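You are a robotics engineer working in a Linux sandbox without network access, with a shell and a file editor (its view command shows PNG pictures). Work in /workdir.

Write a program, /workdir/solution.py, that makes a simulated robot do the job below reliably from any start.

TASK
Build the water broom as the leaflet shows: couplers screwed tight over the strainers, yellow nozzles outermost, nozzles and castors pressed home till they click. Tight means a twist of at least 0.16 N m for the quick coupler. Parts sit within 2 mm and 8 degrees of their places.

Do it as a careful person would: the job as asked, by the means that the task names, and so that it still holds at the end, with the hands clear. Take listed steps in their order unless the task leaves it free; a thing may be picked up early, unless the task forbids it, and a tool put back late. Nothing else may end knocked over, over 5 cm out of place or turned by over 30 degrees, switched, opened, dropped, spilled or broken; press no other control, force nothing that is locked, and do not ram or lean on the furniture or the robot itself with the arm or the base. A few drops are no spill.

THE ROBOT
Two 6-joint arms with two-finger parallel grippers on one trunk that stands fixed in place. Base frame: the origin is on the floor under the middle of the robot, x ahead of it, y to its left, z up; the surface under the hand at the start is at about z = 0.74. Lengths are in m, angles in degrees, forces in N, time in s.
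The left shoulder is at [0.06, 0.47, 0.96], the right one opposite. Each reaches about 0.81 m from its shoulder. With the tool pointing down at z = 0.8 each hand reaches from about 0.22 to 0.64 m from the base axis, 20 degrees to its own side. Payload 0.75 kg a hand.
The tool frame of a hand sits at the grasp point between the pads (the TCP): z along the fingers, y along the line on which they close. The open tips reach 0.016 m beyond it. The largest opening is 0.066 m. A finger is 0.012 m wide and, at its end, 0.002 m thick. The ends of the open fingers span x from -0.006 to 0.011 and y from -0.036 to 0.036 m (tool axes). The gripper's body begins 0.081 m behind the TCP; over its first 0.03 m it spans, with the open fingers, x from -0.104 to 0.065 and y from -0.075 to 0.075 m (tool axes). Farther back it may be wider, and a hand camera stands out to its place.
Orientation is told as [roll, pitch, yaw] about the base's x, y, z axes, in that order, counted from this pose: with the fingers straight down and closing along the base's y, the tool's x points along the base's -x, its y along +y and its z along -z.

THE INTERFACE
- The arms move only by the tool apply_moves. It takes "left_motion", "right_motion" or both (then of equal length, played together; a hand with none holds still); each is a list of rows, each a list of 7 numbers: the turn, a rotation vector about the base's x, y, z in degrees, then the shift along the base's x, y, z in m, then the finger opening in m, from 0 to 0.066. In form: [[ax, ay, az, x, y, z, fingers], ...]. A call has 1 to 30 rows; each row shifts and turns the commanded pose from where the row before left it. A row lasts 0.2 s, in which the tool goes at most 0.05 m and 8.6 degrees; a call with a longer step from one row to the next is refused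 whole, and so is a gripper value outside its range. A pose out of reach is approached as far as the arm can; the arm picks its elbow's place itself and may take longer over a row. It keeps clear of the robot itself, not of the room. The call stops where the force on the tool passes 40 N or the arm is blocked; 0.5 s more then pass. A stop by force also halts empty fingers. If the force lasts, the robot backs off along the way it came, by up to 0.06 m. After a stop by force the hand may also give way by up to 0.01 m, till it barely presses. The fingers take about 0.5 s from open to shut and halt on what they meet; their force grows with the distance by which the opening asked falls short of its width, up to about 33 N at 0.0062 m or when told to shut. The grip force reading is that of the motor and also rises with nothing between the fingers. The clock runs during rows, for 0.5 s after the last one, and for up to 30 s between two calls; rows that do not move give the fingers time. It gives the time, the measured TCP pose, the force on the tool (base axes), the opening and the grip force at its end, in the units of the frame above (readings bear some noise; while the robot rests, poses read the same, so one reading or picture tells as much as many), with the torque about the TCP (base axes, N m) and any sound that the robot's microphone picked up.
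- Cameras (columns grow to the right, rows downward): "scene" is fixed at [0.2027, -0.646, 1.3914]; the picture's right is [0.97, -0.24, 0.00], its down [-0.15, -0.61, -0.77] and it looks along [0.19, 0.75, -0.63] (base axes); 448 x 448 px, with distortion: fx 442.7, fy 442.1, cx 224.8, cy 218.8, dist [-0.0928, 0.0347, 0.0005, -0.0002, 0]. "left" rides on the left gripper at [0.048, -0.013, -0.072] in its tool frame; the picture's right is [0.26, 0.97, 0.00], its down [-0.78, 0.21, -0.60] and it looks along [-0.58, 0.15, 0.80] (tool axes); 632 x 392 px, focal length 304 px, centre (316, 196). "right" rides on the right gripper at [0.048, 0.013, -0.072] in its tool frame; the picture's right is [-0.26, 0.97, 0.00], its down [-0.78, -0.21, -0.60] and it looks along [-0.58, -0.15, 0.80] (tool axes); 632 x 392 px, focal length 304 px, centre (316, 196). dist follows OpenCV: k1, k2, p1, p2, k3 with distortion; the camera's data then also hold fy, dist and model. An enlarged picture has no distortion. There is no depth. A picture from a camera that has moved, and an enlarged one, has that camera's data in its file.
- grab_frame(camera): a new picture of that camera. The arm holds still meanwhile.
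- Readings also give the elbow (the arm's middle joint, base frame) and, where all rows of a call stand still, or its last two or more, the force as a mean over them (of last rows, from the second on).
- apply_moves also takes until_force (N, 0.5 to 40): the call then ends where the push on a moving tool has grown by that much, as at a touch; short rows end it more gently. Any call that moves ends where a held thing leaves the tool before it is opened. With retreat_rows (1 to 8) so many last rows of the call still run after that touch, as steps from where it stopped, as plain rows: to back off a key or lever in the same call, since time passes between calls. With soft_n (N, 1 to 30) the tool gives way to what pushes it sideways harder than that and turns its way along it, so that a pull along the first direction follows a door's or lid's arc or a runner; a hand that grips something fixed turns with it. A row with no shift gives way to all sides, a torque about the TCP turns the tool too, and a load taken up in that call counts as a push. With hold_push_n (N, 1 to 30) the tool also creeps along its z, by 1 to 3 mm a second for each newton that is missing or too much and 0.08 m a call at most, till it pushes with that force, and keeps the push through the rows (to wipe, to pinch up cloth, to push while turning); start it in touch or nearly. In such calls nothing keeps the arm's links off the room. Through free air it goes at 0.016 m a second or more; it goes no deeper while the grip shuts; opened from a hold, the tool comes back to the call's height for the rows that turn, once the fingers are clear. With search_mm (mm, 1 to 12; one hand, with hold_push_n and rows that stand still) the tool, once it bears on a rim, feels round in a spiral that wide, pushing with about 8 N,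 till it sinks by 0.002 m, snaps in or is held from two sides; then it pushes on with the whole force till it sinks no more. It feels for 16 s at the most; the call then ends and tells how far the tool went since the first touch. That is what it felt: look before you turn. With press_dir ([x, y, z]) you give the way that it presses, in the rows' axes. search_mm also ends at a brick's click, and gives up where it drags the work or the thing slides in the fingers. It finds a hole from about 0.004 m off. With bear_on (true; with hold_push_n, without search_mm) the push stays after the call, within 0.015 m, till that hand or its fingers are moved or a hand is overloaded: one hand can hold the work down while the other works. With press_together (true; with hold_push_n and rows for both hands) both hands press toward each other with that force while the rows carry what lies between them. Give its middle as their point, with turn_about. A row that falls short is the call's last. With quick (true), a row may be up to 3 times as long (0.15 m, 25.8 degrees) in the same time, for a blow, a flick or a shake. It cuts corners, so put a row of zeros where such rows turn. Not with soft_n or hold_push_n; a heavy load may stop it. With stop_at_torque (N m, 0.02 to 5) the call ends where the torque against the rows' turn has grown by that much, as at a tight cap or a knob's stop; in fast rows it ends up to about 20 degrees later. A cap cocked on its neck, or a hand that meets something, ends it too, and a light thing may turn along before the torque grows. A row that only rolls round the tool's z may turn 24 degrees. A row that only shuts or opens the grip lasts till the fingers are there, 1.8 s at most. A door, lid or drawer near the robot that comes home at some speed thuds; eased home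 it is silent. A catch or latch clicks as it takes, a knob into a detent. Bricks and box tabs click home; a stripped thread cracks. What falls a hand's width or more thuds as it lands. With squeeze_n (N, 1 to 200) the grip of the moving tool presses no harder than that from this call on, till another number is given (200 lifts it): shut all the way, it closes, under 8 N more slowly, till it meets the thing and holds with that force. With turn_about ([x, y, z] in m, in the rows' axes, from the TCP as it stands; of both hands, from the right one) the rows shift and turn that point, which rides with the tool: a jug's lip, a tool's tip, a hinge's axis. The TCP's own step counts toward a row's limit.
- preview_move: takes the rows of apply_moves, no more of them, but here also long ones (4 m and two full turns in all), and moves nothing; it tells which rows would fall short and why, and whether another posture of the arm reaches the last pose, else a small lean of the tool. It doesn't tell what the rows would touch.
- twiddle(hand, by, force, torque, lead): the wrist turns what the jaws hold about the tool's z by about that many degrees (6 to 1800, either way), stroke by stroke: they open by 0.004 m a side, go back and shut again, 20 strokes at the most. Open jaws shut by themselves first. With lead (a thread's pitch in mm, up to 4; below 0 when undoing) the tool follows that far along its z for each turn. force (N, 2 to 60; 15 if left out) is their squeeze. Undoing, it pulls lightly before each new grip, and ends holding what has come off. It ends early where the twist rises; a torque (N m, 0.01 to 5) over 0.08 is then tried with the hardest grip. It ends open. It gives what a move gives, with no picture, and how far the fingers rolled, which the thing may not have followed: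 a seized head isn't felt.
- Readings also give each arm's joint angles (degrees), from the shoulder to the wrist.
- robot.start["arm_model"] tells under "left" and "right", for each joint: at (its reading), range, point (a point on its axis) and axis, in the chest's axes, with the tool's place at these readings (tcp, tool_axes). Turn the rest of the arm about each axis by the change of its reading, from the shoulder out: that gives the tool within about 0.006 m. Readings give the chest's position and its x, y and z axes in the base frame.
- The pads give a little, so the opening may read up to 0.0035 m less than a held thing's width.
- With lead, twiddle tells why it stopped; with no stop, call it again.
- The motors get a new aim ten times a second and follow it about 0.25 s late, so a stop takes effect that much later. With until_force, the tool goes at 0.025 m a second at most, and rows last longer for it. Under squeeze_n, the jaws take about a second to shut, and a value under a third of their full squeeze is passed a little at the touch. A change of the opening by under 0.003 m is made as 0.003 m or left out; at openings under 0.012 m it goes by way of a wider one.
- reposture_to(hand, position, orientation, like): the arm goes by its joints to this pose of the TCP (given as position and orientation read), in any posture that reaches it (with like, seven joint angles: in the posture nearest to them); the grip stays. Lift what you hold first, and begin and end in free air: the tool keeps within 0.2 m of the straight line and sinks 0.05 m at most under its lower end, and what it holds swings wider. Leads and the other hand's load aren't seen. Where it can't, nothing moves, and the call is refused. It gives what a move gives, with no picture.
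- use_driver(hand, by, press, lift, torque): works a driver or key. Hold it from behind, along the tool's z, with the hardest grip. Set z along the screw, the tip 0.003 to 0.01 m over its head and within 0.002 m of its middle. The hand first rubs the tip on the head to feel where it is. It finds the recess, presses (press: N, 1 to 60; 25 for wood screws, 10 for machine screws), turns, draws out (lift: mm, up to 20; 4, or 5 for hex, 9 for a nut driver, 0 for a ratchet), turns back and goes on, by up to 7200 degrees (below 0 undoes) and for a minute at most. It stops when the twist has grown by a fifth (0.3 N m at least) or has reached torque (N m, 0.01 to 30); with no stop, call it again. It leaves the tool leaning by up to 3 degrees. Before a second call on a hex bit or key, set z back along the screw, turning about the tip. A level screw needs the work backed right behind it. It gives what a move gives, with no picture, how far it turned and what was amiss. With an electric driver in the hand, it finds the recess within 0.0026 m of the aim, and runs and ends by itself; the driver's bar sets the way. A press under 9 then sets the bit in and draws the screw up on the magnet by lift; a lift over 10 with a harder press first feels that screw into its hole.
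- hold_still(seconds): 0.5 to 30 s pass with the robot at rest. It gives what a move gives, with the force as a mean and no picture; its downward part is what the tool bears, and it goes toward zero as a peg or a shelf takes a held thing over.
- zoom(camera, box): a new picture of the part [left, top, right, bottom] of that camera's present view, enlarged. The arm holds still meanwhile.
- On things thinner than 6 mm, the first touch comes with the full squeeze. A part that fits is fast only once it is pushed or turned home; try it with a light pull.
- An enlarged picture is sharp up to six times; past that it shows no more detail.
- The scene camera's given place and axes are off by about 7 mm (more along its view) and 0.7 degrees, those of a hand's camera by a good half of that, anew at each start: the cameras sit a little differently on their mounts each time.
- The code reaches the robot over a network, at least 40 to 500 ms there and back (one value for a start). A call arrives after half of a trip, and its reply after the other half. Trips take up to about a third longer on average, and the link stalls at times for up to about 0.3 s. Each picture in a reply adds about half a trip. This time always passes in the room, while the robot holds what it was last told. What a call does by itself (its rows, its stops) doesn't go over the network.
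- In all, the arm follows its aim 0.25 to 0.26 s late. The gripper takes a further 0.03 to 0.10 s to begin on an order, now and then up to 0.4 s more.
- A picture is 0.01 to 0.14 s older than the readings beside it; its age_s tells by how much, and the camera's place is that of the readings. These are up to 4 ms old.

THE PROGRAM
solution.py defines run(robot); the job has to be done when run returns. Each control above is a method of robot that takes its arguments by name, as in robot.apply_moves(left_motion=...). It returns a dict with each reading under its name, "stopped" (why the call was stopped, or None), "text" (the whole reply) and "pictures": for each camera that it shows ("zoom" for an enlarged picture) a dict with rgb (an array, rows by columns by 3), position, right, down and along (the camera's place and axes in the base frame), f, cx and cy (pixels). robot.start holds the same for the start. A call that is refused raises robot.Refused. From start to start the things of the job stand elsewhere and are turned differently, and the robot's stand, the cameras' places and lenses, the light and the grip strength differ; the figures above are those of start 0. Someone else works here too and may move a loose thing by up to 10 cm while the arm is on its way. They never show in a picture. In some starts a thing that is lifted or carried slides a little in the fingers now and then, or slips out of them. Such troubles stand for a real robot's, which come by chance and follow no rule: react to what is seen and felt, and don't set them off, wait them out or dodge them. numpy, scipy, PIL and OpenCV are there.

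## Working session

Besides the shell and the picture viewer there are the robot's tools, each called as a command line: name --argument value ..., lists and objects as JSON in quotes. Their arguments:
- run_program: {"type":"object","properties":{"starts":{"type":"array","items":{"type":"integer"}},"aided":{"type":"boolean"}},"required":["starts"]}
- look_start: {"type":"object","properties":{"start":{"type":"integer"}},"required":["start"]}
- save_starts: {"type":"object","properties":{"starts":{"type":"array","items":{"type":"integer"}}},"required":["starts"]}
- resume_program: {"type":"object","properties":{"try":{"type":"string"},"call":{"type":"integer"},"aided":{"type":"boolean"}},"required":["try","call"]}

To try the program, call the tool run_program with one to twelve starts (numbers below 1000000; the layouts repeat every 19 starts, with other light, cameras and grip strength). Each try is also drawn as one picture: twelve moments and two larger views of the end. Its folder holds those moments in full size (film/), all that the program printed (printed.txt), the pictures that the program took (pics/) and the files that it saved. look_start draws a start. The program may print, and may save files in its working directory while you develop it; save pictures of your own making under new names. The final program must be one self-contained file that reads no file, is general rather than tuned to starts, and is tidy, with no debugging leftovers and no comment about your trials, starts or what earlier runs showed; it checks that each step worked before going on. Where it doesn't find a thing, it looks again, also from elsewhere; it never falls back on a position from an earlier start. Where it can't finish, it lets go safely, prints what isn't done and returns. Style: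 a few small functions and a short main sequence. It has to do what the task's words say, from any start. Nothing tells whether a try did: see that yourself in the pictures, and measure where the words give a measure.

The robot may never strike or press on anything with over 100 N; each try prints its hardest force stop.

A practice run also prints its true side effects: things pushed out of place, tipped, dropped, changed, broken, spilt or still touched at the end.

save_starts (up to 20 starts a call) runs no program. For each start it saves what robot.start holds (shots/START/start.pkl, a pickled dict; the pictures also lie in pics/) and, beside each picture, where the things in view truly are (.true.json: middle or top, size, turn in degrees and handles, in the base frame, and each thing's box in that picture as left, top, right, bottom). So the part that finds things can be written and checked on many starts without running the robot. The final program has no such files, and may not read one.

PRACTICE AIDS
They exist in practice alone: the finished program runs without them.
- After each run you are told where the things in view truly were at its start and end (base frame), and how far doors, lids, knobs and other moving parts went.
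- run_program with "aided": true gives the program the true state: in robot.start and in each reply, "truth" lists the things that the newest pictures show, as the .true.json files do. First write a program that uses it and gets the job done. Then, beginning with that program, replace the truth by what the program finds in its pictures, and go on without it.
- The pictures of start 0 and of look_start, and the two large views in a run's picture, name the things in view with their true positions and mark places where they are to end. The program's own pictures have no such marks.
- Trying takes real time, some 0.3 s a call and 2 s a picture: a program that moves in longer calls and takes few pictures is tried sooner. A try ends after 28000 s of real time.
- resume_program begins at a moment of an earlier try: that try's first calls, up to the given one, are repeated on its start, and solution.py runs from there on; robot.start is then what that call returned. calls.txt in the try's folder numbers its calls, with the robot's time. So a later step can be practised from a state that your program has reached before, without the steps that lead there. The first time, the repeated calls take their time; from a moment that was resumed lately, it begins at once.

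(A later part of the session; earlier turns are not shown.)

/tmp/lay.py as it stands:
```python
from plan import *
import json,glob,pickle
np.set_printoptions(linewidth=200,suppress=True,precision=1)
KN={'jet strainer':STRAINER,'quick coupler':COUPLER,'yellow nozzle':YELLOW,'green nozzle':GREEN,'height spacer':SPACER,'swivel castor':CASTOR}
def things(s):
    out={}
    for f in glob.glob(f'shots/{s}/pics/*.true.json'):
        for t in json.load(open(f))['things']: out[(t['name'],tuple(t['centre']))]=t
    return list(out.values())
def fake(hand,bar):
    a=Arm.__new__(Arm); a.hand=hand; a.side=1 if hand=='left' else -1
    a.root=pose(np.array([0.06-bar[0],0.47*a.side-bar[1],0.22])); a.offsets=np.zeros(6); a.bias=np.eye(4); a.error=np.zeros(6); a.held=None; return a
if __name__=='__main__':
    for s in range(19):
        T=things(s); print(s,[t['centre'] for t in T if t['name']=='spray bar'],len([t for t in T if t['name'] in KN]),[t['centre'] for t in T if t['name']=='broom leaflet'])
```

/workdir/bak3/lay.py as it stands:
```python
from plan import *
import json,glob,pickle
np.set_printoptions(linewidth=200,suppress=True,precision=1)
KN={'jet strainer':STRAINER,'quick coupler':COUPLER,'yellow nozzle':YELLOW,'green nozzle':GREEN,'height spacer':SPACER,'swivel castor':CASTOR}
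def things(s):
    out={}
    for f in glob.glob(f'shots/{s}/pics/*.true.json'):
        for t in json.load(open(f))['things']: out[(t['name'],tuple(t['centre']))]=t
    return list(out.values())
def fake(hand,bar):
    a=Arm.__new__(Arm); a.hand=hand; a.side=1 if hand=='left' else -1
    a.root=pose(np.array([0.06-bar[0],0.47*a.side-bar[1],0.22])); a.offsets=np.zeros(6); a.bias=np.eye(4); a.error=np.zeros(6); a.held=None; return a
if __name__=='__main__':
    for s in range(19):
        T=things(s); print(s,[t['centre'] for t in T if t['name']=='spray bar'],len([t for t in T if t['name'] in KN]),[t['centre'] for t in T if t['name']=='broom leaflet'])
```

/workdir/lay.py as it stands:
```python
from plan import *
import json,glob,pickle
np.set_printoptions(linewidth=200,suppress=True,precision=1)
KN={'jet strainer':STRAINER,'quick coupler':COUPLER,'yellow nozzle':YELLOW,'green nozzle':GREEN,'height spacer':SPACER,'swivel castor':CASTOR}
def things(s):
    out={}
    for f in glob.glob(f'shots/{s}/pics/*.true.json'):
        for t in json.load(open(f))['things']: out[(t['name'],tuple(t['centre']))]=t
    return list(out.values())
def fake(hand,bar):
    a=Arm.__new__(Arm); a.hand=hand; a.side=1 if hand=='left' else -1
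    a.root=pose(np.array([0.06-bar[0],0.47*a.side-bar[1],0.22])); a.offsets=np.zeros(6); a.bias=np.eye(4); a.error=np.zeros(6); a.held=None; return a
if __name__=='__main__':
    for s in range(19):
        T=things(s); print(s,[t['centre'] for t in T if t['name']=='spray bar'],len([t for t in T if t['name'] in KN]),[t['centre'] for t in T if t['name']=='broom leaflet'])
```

View /workdir/v/a.png

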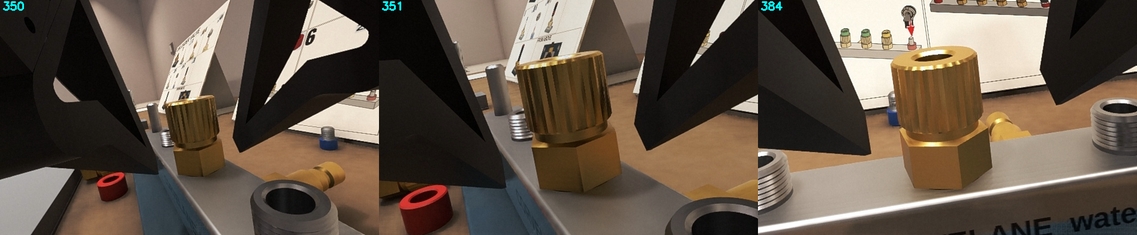

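```bash
cd /workdir && cat runs/024_start4/say.txt | cut -c1-220 | head -30; grep -h "spot" runs/01[0-8]*/say.txt | awk '{ for(i=1;i<=NF;i++) if ($i ~ /^[01]\.[0-9]+$/ && i>5) s=$i; if (s<0.92) print }' | head -50; grep -h "^\[.*\] bench" runs/01*/say.txt | cut -c1-120; cat t6.py | head -60
```

```text
[457]    STOPPED stopped in row 10 (right hand): it sank and bears again, or is held from two sides; the commanded pose is now the measured one
[457]    TEXT the right tool went since the first touch: [0.0019, -0.0033, -0.0173]
[457]    TEXT stopped in row 10 (right hand): it sank and bears again, or is held from two sides; the commanded pose is now the measured one
[457] {'stopped': 'stopped in row 10 (right hand): it sank and bears again, or is held from two sides; the commanded pose is now the measured one', 'time': 662.4, 'the right tool went since the first touch': [0.0019, -0.
[457] seek [ 548.4 -164.3  807.3] [1.7, -52.4, -1.5] [-1.8, -0.7, 2.2] None 662.4
[458]    TEXT the right tool went since the first touch: [-0.0043, 0.0001, 0.0005]
[458] {'stopped': None, 'time': 680.0, 'the right tool went since the first touch': [-0.0043, 0.0001, 0.0005]}
[458] seek [ 544.6 -164.4  808.1] [3.3, -55.5, -3.2] [12.0, 5.7, 1.3] None 680.0
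[459]    STOPPED stopped in row 3 (right hand): the force on the tool changed by as much as was asked; the commanded pose now lies on the row's line, as far along as the tool got
[459]    TEXT stopped in row 3 (right hand): the force on the tool changed by as much as was asked; the commanded pose now lies on the row's line, as far along as the tool got
[459] until [ 545.  -164.5  808. ] [3.8, -55.7, -3.7] [1.3, -0.6, -1.1] None 681.2
[461] backed [ 511.1 -165.7  828.9] [3.5, -55.3, -3.8] [-0.5, -0.7, -0.1] None 684.4
[463]   relocate True 0.69 280 12 [-1.1 -1.8  1.  -0.8  1.4 -1.5] score 1.15 286 [-1.7  2.7 -5.4 -1.6  0.8 -2.1]
[463] castor [   0.5 -150.1   47.5] [-0.9  0.2]
[463] checkpoint top
[467] over [ 549.6 -158.3  879.6] [2.3, -33.5, 29.4] [-1.0, -0.7, -0.3] None 691.8
[469] over est [   0.2 -147.4  117.3] [14.   9.6] F [-1.  -0.7 -0.3] w 0.0 [([0.55, -0.152, 0.823], 87.0, 0, [0.789, 0.856])]
[470] pressed 12 [ 557.9 -155.5  875. ] [3.0, -36.6, 28.5] [-3.5, -2.1, 12.3] None 695.6
[472] pressed est [   9.2 -143.5  113.2] [11.8  7.5] F [-3.5 -2.1 12.3] w 0.0 [([0.554, -0.151, 0.824], 86.0, 4, [0.789, 0.858])]
[473] pressed 18 [ 564.9 -154.5  866.2] [2.8, -38.6, 28.4] [-0.7, -3.2, 18.5] None 699.5
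[475] pressed est [  16.5 -141.6  104.5] [10.1  6.6] F [-0.7 -3.2 18.5] w 0.0 [([0.55, -0.151, 0.822], 87.0, 2, [0.788, 0.856])]
[476]    TEXT heard: snap
[476] pressed 26 [ 572.2 -151.4  860.2] [3.2, -40.9, 27.8] [-1.5, -3.2, 27.6] snap 703.4
[478] pressed est [  24.1 -138.    98.9] [8.2 5.2] F [-1.5 -3.2 27.6] w 0.0 [([0.55, -0.151, 0.822], 87.0, 1, [0.788, 0.856])]
[479] lifted [ 561.8 -153.5  862.8] [3.2, -37.5, 28.1] [10.9, 6.9, 3.7] None 705.9
[481] end est [  13.  -140.8  101.4] [11.1  6.8] F [10.9  6.9  3.7] w 0.0 [([0.544, -0.152, 0.823], 88.0, 5, [0.788, 0.857])]
[14]   spot red [-139.64   41.25    0.  ] 0.7 spacer
[21]   spot red [-135.9    42.84    0.  ] 0.77 spacer
[38]   spot brass [-113.07   35.49   17.  ] 0.66 coupler
[10]   spot brass [-210.29  -76.35    0.  ] 0.9 coupler
[22]   spot green [-168.51 -255.14    0.  ] 0.9 green nozzle
[28]   spot brass [-196.12  149.94    0.  ] 0.54 coupler
[34]   spot brass [-196.32  147.78    0.  ] 0.61 coupler
[37]   spot brass [-198.51  144.4     0.  ] 0.51 coupler
[38]   spot black [-190.46  169.93    0.  ] 0.34 castor
[20]   spot black [-142.42   -9.01    0.  ] 0.76 castor
[3] bench left 0.87818545 1000 [-1.86  2.18 -0.04  8.66  7.41 -0.57] [552.18  -2.97 740.  ]
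[11] bench right 0.9013388 1005 [ 0.97  1.79 -3.02 -0.6   3.68  0.47] [552.18  -2.97 740.  ]
[3] bench left 0.8630925 1016 [-0.57 -0.76  0.   -2.96  2.22 -2.11] [545.07  -5.63 740.  ]
[12] bench right 0.8911278 1030 [-1.88 -0.75  3.25 -9.55  1.71 -3.2 ] [545.07  -5.63 740.  ]
[3] bench left 0.87446064 1121 [ 0.71  4.75  0.02 18.67 -2.85 -0.1 ] [561.04  29.54 740.  ]
[13] bench right 0.816474 1005 [ -2.23   0.59   1.41   4.   -18.87   2.86] [561.04  29.54 740.  ]
[3] bench left 0.86840373 1305 [-4.38  2.94 -0.11 11.64 17.59  1.88] [563.58 109.6  740.  ]
[12] bench right 0.87938434 1039 [-0.91  0.99  0.29 11.32 14.12 -2.86] [563.58 109.6  740.  ]
[50]   inhand 0.72 173 [-0.39 -0.09  0.6   1.05 -0.05  1.58] bench False 0.41 474
[53]   inhand 0.8 162 [ 0.12  0.68 -0.19  0.36 -0.13  0.36] bench False 0.43 328
[56]   inhand 0.81 159 [ 0.09  0.1  -0.14 -0.07  0.11  0.17] bench False 0.43 331
[59]   inhand 0.87 158 [-0.04  1.33  0.07  0.27 -0.05 -0.64] bench False 0.44 283
[72]   inhand 0.73 140 [-0.43  0.11  0.2   1.67 -0.12  0.44] bench True 0.89 580
[75]   inhand 0.77 139 [ 0.54  0.35 -0.25  0.23 -0.27 -0.22] bench True 0.76 764
[78]   inhand 0.73 140 [ 0.43 -0.25 -0.2  -0.16 -0.14  0.19] bench True 0.79 720
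[81]   inhand 0.81 105 [-0.32  3.24  0.17  0.86  0.1  -0.52] bench True 0.78 635
[94]   inhand 0.72 161 [ 1.16 -0.06 -0.6  -0.28 -0.73 -0.09] bench True 0.88 357
[97]   inhand 0.78 153 [-0.15 -0.26  0.07 -0.04  0.07  0.11] bench True 0.63 562
[102]   inhand 0.8 162 [-0.    0.64  0.    0.19 -0.   -0.03] bench True 0.66 691
[107]   inhand 0.75 161 [ 0.   -0.37 -0.   -0.2   0.04  0.25] bench True 0.69 701
[112]   inhand 0.76 162 [ 0.09  0.06 -0.05  0.07 -0.07 -0.14] bench True 0.68 694
[116]   inhand 0.83 150 [-0.08  0.07  0.04  0.02  0.03  0.01] bench True 0.66 671
[130]   inhand 0.75 156 [ 0.07  0.66 -0.05  0.08 -0.29  0.42] bench False 0.54 130
[133]   inhand 0.76 155 [-0.56  0.65  0.38  0.58  0.05 -0.4 ] bench True 0.77 561
[136]   inhand 0.78 157 [-0.02 -0.47  0.02 -0.25  0.07  0.3 ] bench True 0.77 499
[141]   inhand 0.81 157 [-0.16 -0.18  0.1  -0.05  0.05  0.02] bench True 0.84 462
[146]   inhand 0.78 157 [ 0.31  0.21 -0.21  0.13 -0.15 -0.18] bench True 0.8 472
[152]   inhand 0.49 134 [-0.33  3.35  0.26 -0.18  0.42  0.41] bench True 0.81 486
[3] bench left 0.8330832 966 [ 0.25  3.24  0.01 12.49 -0.98  0.29] [564.13  -7.7  740.  ]
[12] bench right 0.89241207 873 [-0.93 -0.92  4.37 23.19 -7.04 -3.39] [564.13  -7.7  740.  ]
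[49]   inhand 0.74 143 [ 0.4   0.77 -0.19  0.57  0.27 -0.36] bench False 0.77 104
[52]   inhand 0.84 144 [-0.23  0.53  0.11  0.63  0.22 -0.55] bench True 0.7 688
[57]   inhand 0.79 144 [-0.14 -0.07  0.07 -0.13 -0.01  0.24] bench True 0.74 667
[60]   inhand 0.86 100 [ 0.03 -0.29 -0.02 -0.22 -0.08  0.34] bench True 0.76 541
[75]   inhand 0.12 190 [ 0.48  0.99 -0.83 -0.96 -0.24 -0.98] bench True 0.87 774
[79]   inhand 0.1 181 [ 0.34 -0.5  -0.57  0.88 -0.34  0.43] bench False 0.37 334
[84]   inhand 0.05 156 [ 0.17 -1.94 -0.28  2.94  0.23 -1.31] bench False 0.39 256
[88]   inhand 0.05 153 [-0.05 -2.05  0.07  0.62  0.07  0.93] bench False 0.4 292
[93]   inhand 0.06 151 [ 0.06 -1.08 -0.09  0.61  0.03  1.52] bench False 0.37 311
[99]   inhand 0.1 130 [-0.01 -2.26  0.    2.81 -0.09  0.58] bench True 0.76 426
[113]   inhand 0.66 161 [ 0.04  0.78 -0.03  0.66 -0.29 -0.6 ] bench True 0.91 253
[116]   inhand 0.74 162 [-0.1   0.6   0.07  0.26  0.1   0.4 ] bench False 0.37 554
[121]   inhand 0.76 161 [-0.04  0.13  0.03  0.08 -0.   -0.1 ] bench False 0.36 602
[124]   inhand 0.86 124 [ 0.23 -0.1  -0.16 -0.04 -0.1   0.06] bench False 0.36 561
[139]   inhand 0.72 159 [-0.06 -0.06  0.02  2.44 -0.39  0.05] bench False 0.61 524
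[142]   inhand 0.72 152 [-0.26  0.75  0.12  0.02  0.18  0.5 ] bench False 0.39 890
[146]   inhand 0.74 158 [ 0.26 -0.11 -0.12 -0.08 -0.04  0.11] bench False 0.4 674
[150]   inhand 0.75 157 [-0.27  0.16  0.12  0.11  0.05 -0.19] bench False 0.42 616
[153]   inhand 0.76 158 [ 0.28 -0.28 -0.13 -0.15 -0.06  0.19] bench False 0.39 660
[156]   inhand 0.84 120 [-0.19  0.31  0.09  0.22  0.01 -0.3 ] bench False 0.46 486
[3] bench left 0.8720196 1210 [-4.3  3.   1.3 11.6 13.9  1.4] [-503.4  360.7  220. ]
[12] bench right 0.866877 952 [-1.   1.2  1.7 14.4 10.8 -3.3] [-503.4 -579.3  220. ]
[54]   inhand 0.73 177 [ 0.3  0.5 -0.3  0.1  0.2 -0.3] bench True 0.81 845 1 [-0.1  0.2 -0.2  0.1  0.4 -0.2]
[57]   inhand 0.8 168 [-0.4  0.3  0.3  0.3  0.2 -0.2] bench True 0.79 693 1 [-0.1 -0.8 -0.1 -0.6  0.1 -0.7]
[62]   inhand 0.79 171 [-0.1 -0.1  0.1 -0.1  0.1  0.1] bench True 0.79 676 1 [-0.1 -0.2 -0.  -0.2  0.1  0.2]
[65]   inhand 0.79 172 [ 0. -0. -0. -0. -0.  0.] bench True 0.8 673 1 [ 0.  -0.2 -0.1 -0.1  0.2  0.3]
[70]   inhand 0.8 171 [-0.1 -0.   0.1 -0.1  0.   0.1] bench True 0.79 699 1 [-0.  -0.1  0.1 -0.2 -0.4 -0.2]
[74]   inhand 0.87 169 [-0.2  3.7  0.2  0.9  0.1 -1. ] bench True 0.79 668 1 [ 0.  -0.2 -0.1 -0.8 -0.3  0.2]
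[90]   inhand 0.7 132 [-0.3  0.6  0.2  0.5 -0.3 -0.1] bench True 0.88 402 1 [ 0.3  0.2  0.4 -0.5 -0.2  0.3]
[93]   inhand 0.71 131 [ 0.1  0.3 -0.   0.1  0.   0.2] bench True 0.69 655 12 [-0.1 -1.   0.1 -1.2 -0.3 -0.1]
[98]   inhand 0.78 132 [ 0.   0.3 -0.   0.3 -0.1 -0.5] bench True 0.7 602 12 [-0.4 -0.2 -0.4  0.8  1.  -1. ]
[103]   inhand 0.74 132 [ 0.1 -0.4 -0.  -0.1  0.1  0.1] bench True 0.7 621 4 [-0.  -0.3 -0.  -0.2 -0.2 -0. ]
[108]   inhand 0.76 132 [-0.1  0.   0.1  0.1  0.  -0.1] bench True 0.7 620 4 [-0.4 -0.7 -0.4  0.2  0.5 -0.8]
[114]   inhand 0.76 133 [ 0.1  1.9 -0.   0.5 -0.  -0.3] bench True 0.67 601 12 [-0.6 -0.8 -0.6  0.8 -0.6 -1.4]
[136]   inhand 0.75 146 [-0.4  0.8  0.3  0.4 -0.2 -0.5] bench True 0.84 121 1 [ 0.1  0.  -0.1  0.1  0.2  0.4]
[139]   inhand 0.78 148 [ 0.3  0.3 -0.2  0.3 -0.2 -0.4] bench True 0.81 361 1 [-0.  -0.2  0.1 -0.6  0.7  0.2]
[143]   inhand 0.79 146 [-0.  -0.1  0.  -0.1  0.   0.2] bench True 0.85 398 1 [ 0.2  0.1 -0.   0.2  0.4 -0. ]
[148]   inhand 0.79 149 [ 0.3  0.1 -0.2  0.2 -0.2 -0.3] bench True 0.82 385 1 [-0.1  0.1 -0.   0.2 -0.3 -0.2]
[153]   inhand 0.83 145 [-0.2 -0.4  0.2 -0.3  0.2  0.4] bench True 0.81 380 1 [-0.1 -0.1 -0.  -0.   0.3 -0.2]
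[159]   inhand 0.82 145 [-0.1  0.2  0.   0.1  0.  -0.1] bench True 0.81 389 1 [ 0.2  0.  -0.  -0.1 -0.1 -0.2]
[3] bench left 0.85085785 879 [ 0.4  2.9 -2.7 16.9  4.5 -0.6] [-504.2  477.5  220. ]
[12] bench right 0.90565866 829 [-1.  -1.   1.6 16.3 -2.2 -3.8] [-504.2 -462.5  220. ]
[51]   inhand 0.73 142 [ 0.   0.5 -0.   0.2  0.4 -0.7] bench True 0.89 227 1 [-0.7  0.1  0.2  0.4  0.4  1.1]
[54]   inhand 0.8 144 [ 0.5  0.2 -0.2  0.2 -0.1 -0.1] bench True 0.77 507 1 [ 0.3 -0.7  0.2 -0.7 -0.2 -0.8]
[59]   inhand 0.75 143 [ 0.6 -0.2 -0.3 -0.2 -0.3  0.4] bench True 0.76 501 1 [ 0.1 -0.4  0.2 -0.1 -0.2  0.2]
[64]   inhand 0.77 144 [-0.2  0.4  0.1  0.3  0.2 -0.4] bench True 0.75 514 1 [-0.1 -0.3 -0.  -0.2  0.1  0.1]
[68]   inhand 0.76 144 [-0.   0.1  0.   0.  -0.   0. ] bench True 0.77 500 1 [ 0.2 -0.1  0.1  0.1 -0.4  0. ]
[71]   inhand 0.82 143 [-0.1 -0.4  0.  -0.2  0.   0.2] bench True 0.74 467 1 [-0.1 -0.5  0.  -0.4 -0.   0.2]
[84]   inhand 0.8 160 [-0.   0.9  0.   0.7  0.4 -1.5] bench True 0.95 242 1 [-0.  -0.   0.  -0.2  0.2  0. ]
[87]   inhand 0.42 45 [ 0.3 -0.6 -0.2 -1.5 -0.1 -0.6] bench True 0.9 456 1 [-0.1  0.  -0.1  0.4 -0.2 -0.8]
[92]   inhand 0.34 97 [ 0.1 -0.3 -0.   3.2  0.5  0.7] bench True 0.81 419 1 [ 0.  -0.1 -0.1 -0.4  0.5  0.8]
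[97]   inhand 0.28 167 [ 1.1 -0.3 -0.7  3.9 -0.2  1. ] bench True 0.83 413 1 [-0.1 -0.1 -0.1 -0.4 -0.4  0.7]
[100]   inhand 0.24 198 [-0.7  0.6  0.5  3.3  0.6 -2.8] bench True 0.81 425 1 [-0.   0.1 -0.1 -0.5 -0.4 -0.2]
[105]   inhand 0.43 195 [-0.4  0.1  0.2  5.8  0.2  0.1] bench True 0.83 359 1 [-0.1  0.2 -0.2  0.2  1.1 -0.2]
[118]   inhand 0.73 150 [ 0.8  0.5 -0.5  1.1 -0.7 -1. ] bench False 0.93 46 1 [ 0.  -0.  -0.   0.3  0.   0. ]
[121]   inhand 0.75 152 [-0.1  0.2  0.1  0.2  0.1 -0. ] bench True 0.76 418 1 [ 0.  -0.1  0.  -0.1  0.3 -1.7]
[125]   inhand 0.72 152 [-0.3  0.1  0.2  0.   0.1  0. ] bench True 0.77 437 1 [-0.1 -0.4 -0.  -0.3  0.3  0. ]
[130]   inhand 0.74 148 [-0.  -0.1  0.  -0.1  0.   0.2] bench True 0.76 448 1 [ 0.  -0.   0.  -0.2 -0.1  0. ]
[135]   inhand 0.76 150 [-0.3  0.2  0.2  0.2  0.  -0.3] bench True 0.76 447 1 [-0.1 -0.1  0.   0.   0.1 -0.2]
[139]   inhand 0.88 116 [ 0.5 -0.3 -0.3 -0.2 -0.1  0.3] bench True 0.75 397 1 [-0.   0.1 -0.1  0.4 -0.2 -0.3]
[152]   inhand 0.69 145 [ 0.2 -0.  -0.1 -0.7 -0.5  0.1] bench True 0.85 457 1 [ 0.   0.3 -0.1  0.2  0.2 -0.3]
[155]   inhand 0.78 144 [-0.5  0.6  0.2  0.1  0.2  0.3] bench True 0.64 724 12 [ 0.  -0.6 -0.  -1.  -0.2  0.2]
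[160]   inhand 0.74 144 [-0.1  0.1  0.   0.1 -0.  -0.2] bench True 0.68 591 12 [ 0.1 -0.1 -0.   0.4  0.6 -0.6]
[165]   inhand 0.72 144 [ 0.1 -0.1 -0.1 -0.1  0.   0.2] bench True 0.68 600 12 [ 0.1 -0.1  0.   0.1 -0.6 -0. ]
[170]   inhand 0.73 144 [ 0.1  0.  -0.  -0.  -0.   0.1] bench True 0.69 554 12 [-0.1  0.  -0.1  0.4  0.6 -0.4]
[173]   inhand 0.75 144 [-0.4  1.1  0.2  0.3  0.1 -0.2] bench True 0.66 580 12 [ 0.3  0.1  0.2  0.1 -0.3  0.4]
[187]   inhand 0.77 386 [ 0.9  0.   1.8  0.2  0.6 -1.1] bench True 0.87 194 1 [-0.3  0.1 -0.3 -1.1  0.9  1.2]
[190]   inhand 0.76 369 [-0.1 -0.  -0.1 -0.1  0.   0. ] bench False 0.56 534 12 [-0.  -0.7  0.1  1.1  0.8 -1.4]
[195]   inhand 0.77 359 [ 0.  -0.  -0.1  0.  -0.  -0.1] bench False 0.56 515 12 [-0.2 -0.3 -0.2  0.6  0.5 -0.8]
[200]   inhand 0.78 357 [ 0.1  0.   0.1 -0.  -0.1  0.1] bench True 0.63 453 12 [-0.2 -0.1 -0.2  0.9  0.8 -1.2]
[205]   inhand 0.77 360 [ 0.1 -0.1 -0.1 -0.  -0.  -0.1] bench False 0.56 528 12 [ 0.2 -0.4  0.4  0.7 -0.4 -0.6]
[207]   inhand 0.77 362 [-0.  0.  0.  0.  0.  0.] bench True 0.73 382 1 [ 0.2 -0.6  0.4  0.5  0.1 -0.8]
[207]   inhand 0.78 361 [-0.1  0.   0.   0.   0.  -0. ] bench True 0.71 386 1 [ 0.2 -0.6  0.4  0.6  0.4 -0.9]
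from dev import draw,tile,load,pickle,np
from scene import *
import sys,time
V=pickle.load(open('t2.pkl','rb'))
BARS={0:(.552,-.005),1:(.552,.095),2:(.552,.045),3:(.552,-.005),4:(.552,-.005),5:(.552,.145),6:(.602,.045),7:(.552,-.005),8:(.552,.145),9:(.552,.095)}
KN={'jet strainer':STRAINER,'quick coupler':COUPLER,'yellow nozzle':YELLOW,'green nozzle':GREEN,'height spacer':SPACER,'swivel castor':CASTOR}
bad=[];stats=[]
for s in map(int,sys.argv[2:]):
    L=load(f'009_start{s}'); truth=L[0][2]['truth']; B=pose((*BARS[s],0.74)); i=-1
    for e in L:
        if e[0]=='grab_frame':
            i+=1; base,T,scr=V[s][i][:3]; M=inv(scr[0][1]); scr=[(fingers_shape(0.066),inv(M),MM)]
            f=fit([base],[(BENCH,PLACE)],T,swaying(T[:3,3],inv(M)[:3,3],1,3),scr); T=f[0]; C=B@inv(T)
            l=np.log(base.smooth+6); uv=base.project(apply(T,grid((-0.29,0.04),(-0.27,0.3),0.01))); free=~outline(base,scr[0][0].corners,inv(M),4)&~outline(base,BENCH.corners,T)
            uv=uv[base.inside(uv)]; uv=uv[base.sample(uv,free.astype(np.uint8))>0]; table=np.median(base.sample(uv,l),0) if len(uv) else None
        if e[0]=='zoom':
            pic=Picture(e[2]['pictures']['zoom']); t=min(truth,key=lambda t:np.linalg.norm(pic.project(apply(inv(pic.read),t['centre']))-[316,196]))
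            kind=KN[t['name']]; c=np.array(t['centre']); free=~outline(pic,scr[0][0].corners,inv(M),10)
            cov=outline(pic,[circle(kind.height/2,0)*[1,1,0]+c],inv(C))
            if (cov&free).sum()<0.9*cov.sum() or not pic.inside(pic.project(apply(inv(C),c)),60): continue
            t0=time.time(); p=np.r_[c[:2]+np.random.normal(size=2)*0.002,0.757 if t['foot_top_z'][0]>0.75 else 0.74]
            r=recognise(pic,C,[YELLOW,COUPLER] if kind in (YELLOW,COUPLER) else [kind],p,table,free,scr+[(BENCH,T,-MM)])
            ev,k,P,sh=r[0]; err=(apply(P,UP*k.height/2)-c)*1e3; tilt=angle(P[:3,2],UP)/DEG
            dy=(np.arctan2(P[1,2],P[0,2])/DEG-t['yaw'])%360
            ok=k is kind and np.linalg.norm(err)<7 and (abs(tilt-t['tilt'])<12 or kind is SPACER) and (t['tilt']<20 or kind in(CASTOR,SPACER) or abs(dy-180)<12)
            alt=[x[0] for x in r if x[1] is not k or angle(x[2][:3,2],P[:3,2])>20*DEG]
            stats.append((kind.name,ev,max(alt+[0]),time.time()-t0,*err,ok))
            if not ok or ev<0.85:
                print(s,i,kind.name,'ok' if ok else 'BAD',k.name,round(ev,2),round(sh,2),'alt',round(max(alt+[0]),2),err,round(tilt),t['tilt'],round(dy))
                bad.append(draw(pic,[Trace(pic,[(k.shape,inv(C)@P)],np.zeros(3),scr)])[:,116:516])
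for k in KINDS:
    a=np.array([x[1:] for x in stats if x[0]==k.name],float); print(k.name,len(a),'ev',a[:,0].min().round(2),a[:,0].mean().round(2),'alt',a[:,1].mean().round(2),a[:,1].max().round(2),'t',a[:,2].mean().round(1),'err',a[:,3:6].mean(0),a[:,3:6].std(0),a[:,6].mean().round(2))
if bad: tile(bad[:20],out=sys.argv[1],cols=5,scale=0.8)
```

```bash
cd /workdir && python3 - <<'E'
from lay import *
T=things(12)
for t in T:
    if t['name'] in KN or t['name'] in('spray bar',): print({k:v for k,v in t.items() if k!='box'})
print(sorted({t['name'] for t in T}))
E
```

```text
{'name': 'jet strainer', 'centre': [0.506, 0.077, 0.75], 'size': [0.013, 0.013, 0.02], 'yaw': -165.0, 'tilt': 0, 'foot_top_z': [0.74, 0.76]}
{'name': 'jet strainer', 'centre': [0.499, 0.167, 0.75], 'size': [0.013, 0.013, 0.02], 'yaw': 143.0, 'tilt': 180, 'foot_top_z': [0.74, 0.76]}
{'name': 'jet strainer', 'centre': [0.406, 0.058, 0.75], 'size': [0.013, 0.013, 0.02], 'yaw': 118.0, 'tilt': 0, 'foot_top_z': [0.74, 0.76]}
{'name': 'jet strainer', 'centre': [0.454, 0.019, 0.75], 'size': [0.013, 0.013, 0.02], 'yaw': -13.0, 'tilt': 0, 'foot_top_z': [0.74, 0.76]}
{'name': 'height spacer', 'centre': [0.353, 0.294, 0.747], 'size': [0.022, 0.022, 0.014], 'yaw': 23.0, 'tilt': 0, 'foot_top_z': [0.74, 0.754]}
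{'name': 'height spacer', 'centre': [0.418, -0.073, 0.764], 'size': [0.022, 0.022, 0.014], 'yaw': -65.0, 'tilt': 0, 'foot_top_z': [0.757, 0.771]}
{'name': 'quick coupler', 'centre': [0.318, 0.021, 0.753], 'size': [0.026, 0.028, 0.036], 'yaw': -7.0, 'tilt': 88, 'foot_top_z': [0.739, 0.766]}
{'name': 'quick coupler', 'centre': [0.472, 0.29, 0.753], 'size': [0.026, 0.028, 0.036], 'yaw': 4.0, 'tilt': 88, 'foot_top_z': [0.739, 0.766]}
{'name': 'quick coupler', 'centre': [0.313, -0.147, 0.753], 'size': [0.026, 0.028, 0.036], 'yaw': 30.0, 'tilt': 88, 'foot_top_z': [0.739, 0.766]}
{'name': 'quick coupler', 'centre': [0.478, -0.213, 0.753], 'size': [0.026, 0.028, 0.036], 'yaw': -99.0, 'tilt': 88, 'foot_top_z': [0.739, 0.766]}
{'name': 'yellow nozzle', 'centre': [0.299, 0.099, 0.75], 'size': [0.021, 0.021, 0.026], 'yaw': 65.0, 'tilt': 90, 'foot_top_z': [0.74, 0.761]}
{'name': 'green nozzle', 'centre': [0.354, 0.086, 0.75], 'size': [0.021, 0.021, 0.026], 'yaw': -105.0, 'tilt': 90, 'foot_top_z': [0.74, 0.761]}
{'name': 'green nozzle', 'centre': [0.54, -0.195, 0.75], 'size': [0.021, 0.021, 0.026], 'yaw': -93.0, 'tilt': 90, 'foot_top_z': [0.74, 0.761]}
{'name': 'yellow nozzle', 'centre': [0.445, 0.06, 0.75], 'size': [0.021, 0.021, 0.026], 'yaw': -97.0, 'tilt': 90, 'foot_top_z': [0.74, 0.761]}
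{'name': 'swivel castor', 'centre': [0.294, 0.199, 0.752], 'size': [0.038, 0.025, 0.067], 'yaw': 172.0, 'tilt': 92, 'foot_top_z': [0.738, 0.766]}
{'name': 'swivel castor', 'centre': [0.308, -0.082, 0.752], 'size': [0.038, 0.025, 0.067], 'yaw': -27.0, 'tilt': 92, 'foot_top_z': [0.739, 0.766]}
['green nozzle', 'height spacer', 'jet strainer', 'quick coupler', 'swivel castor', 'yellow nozzle']
```

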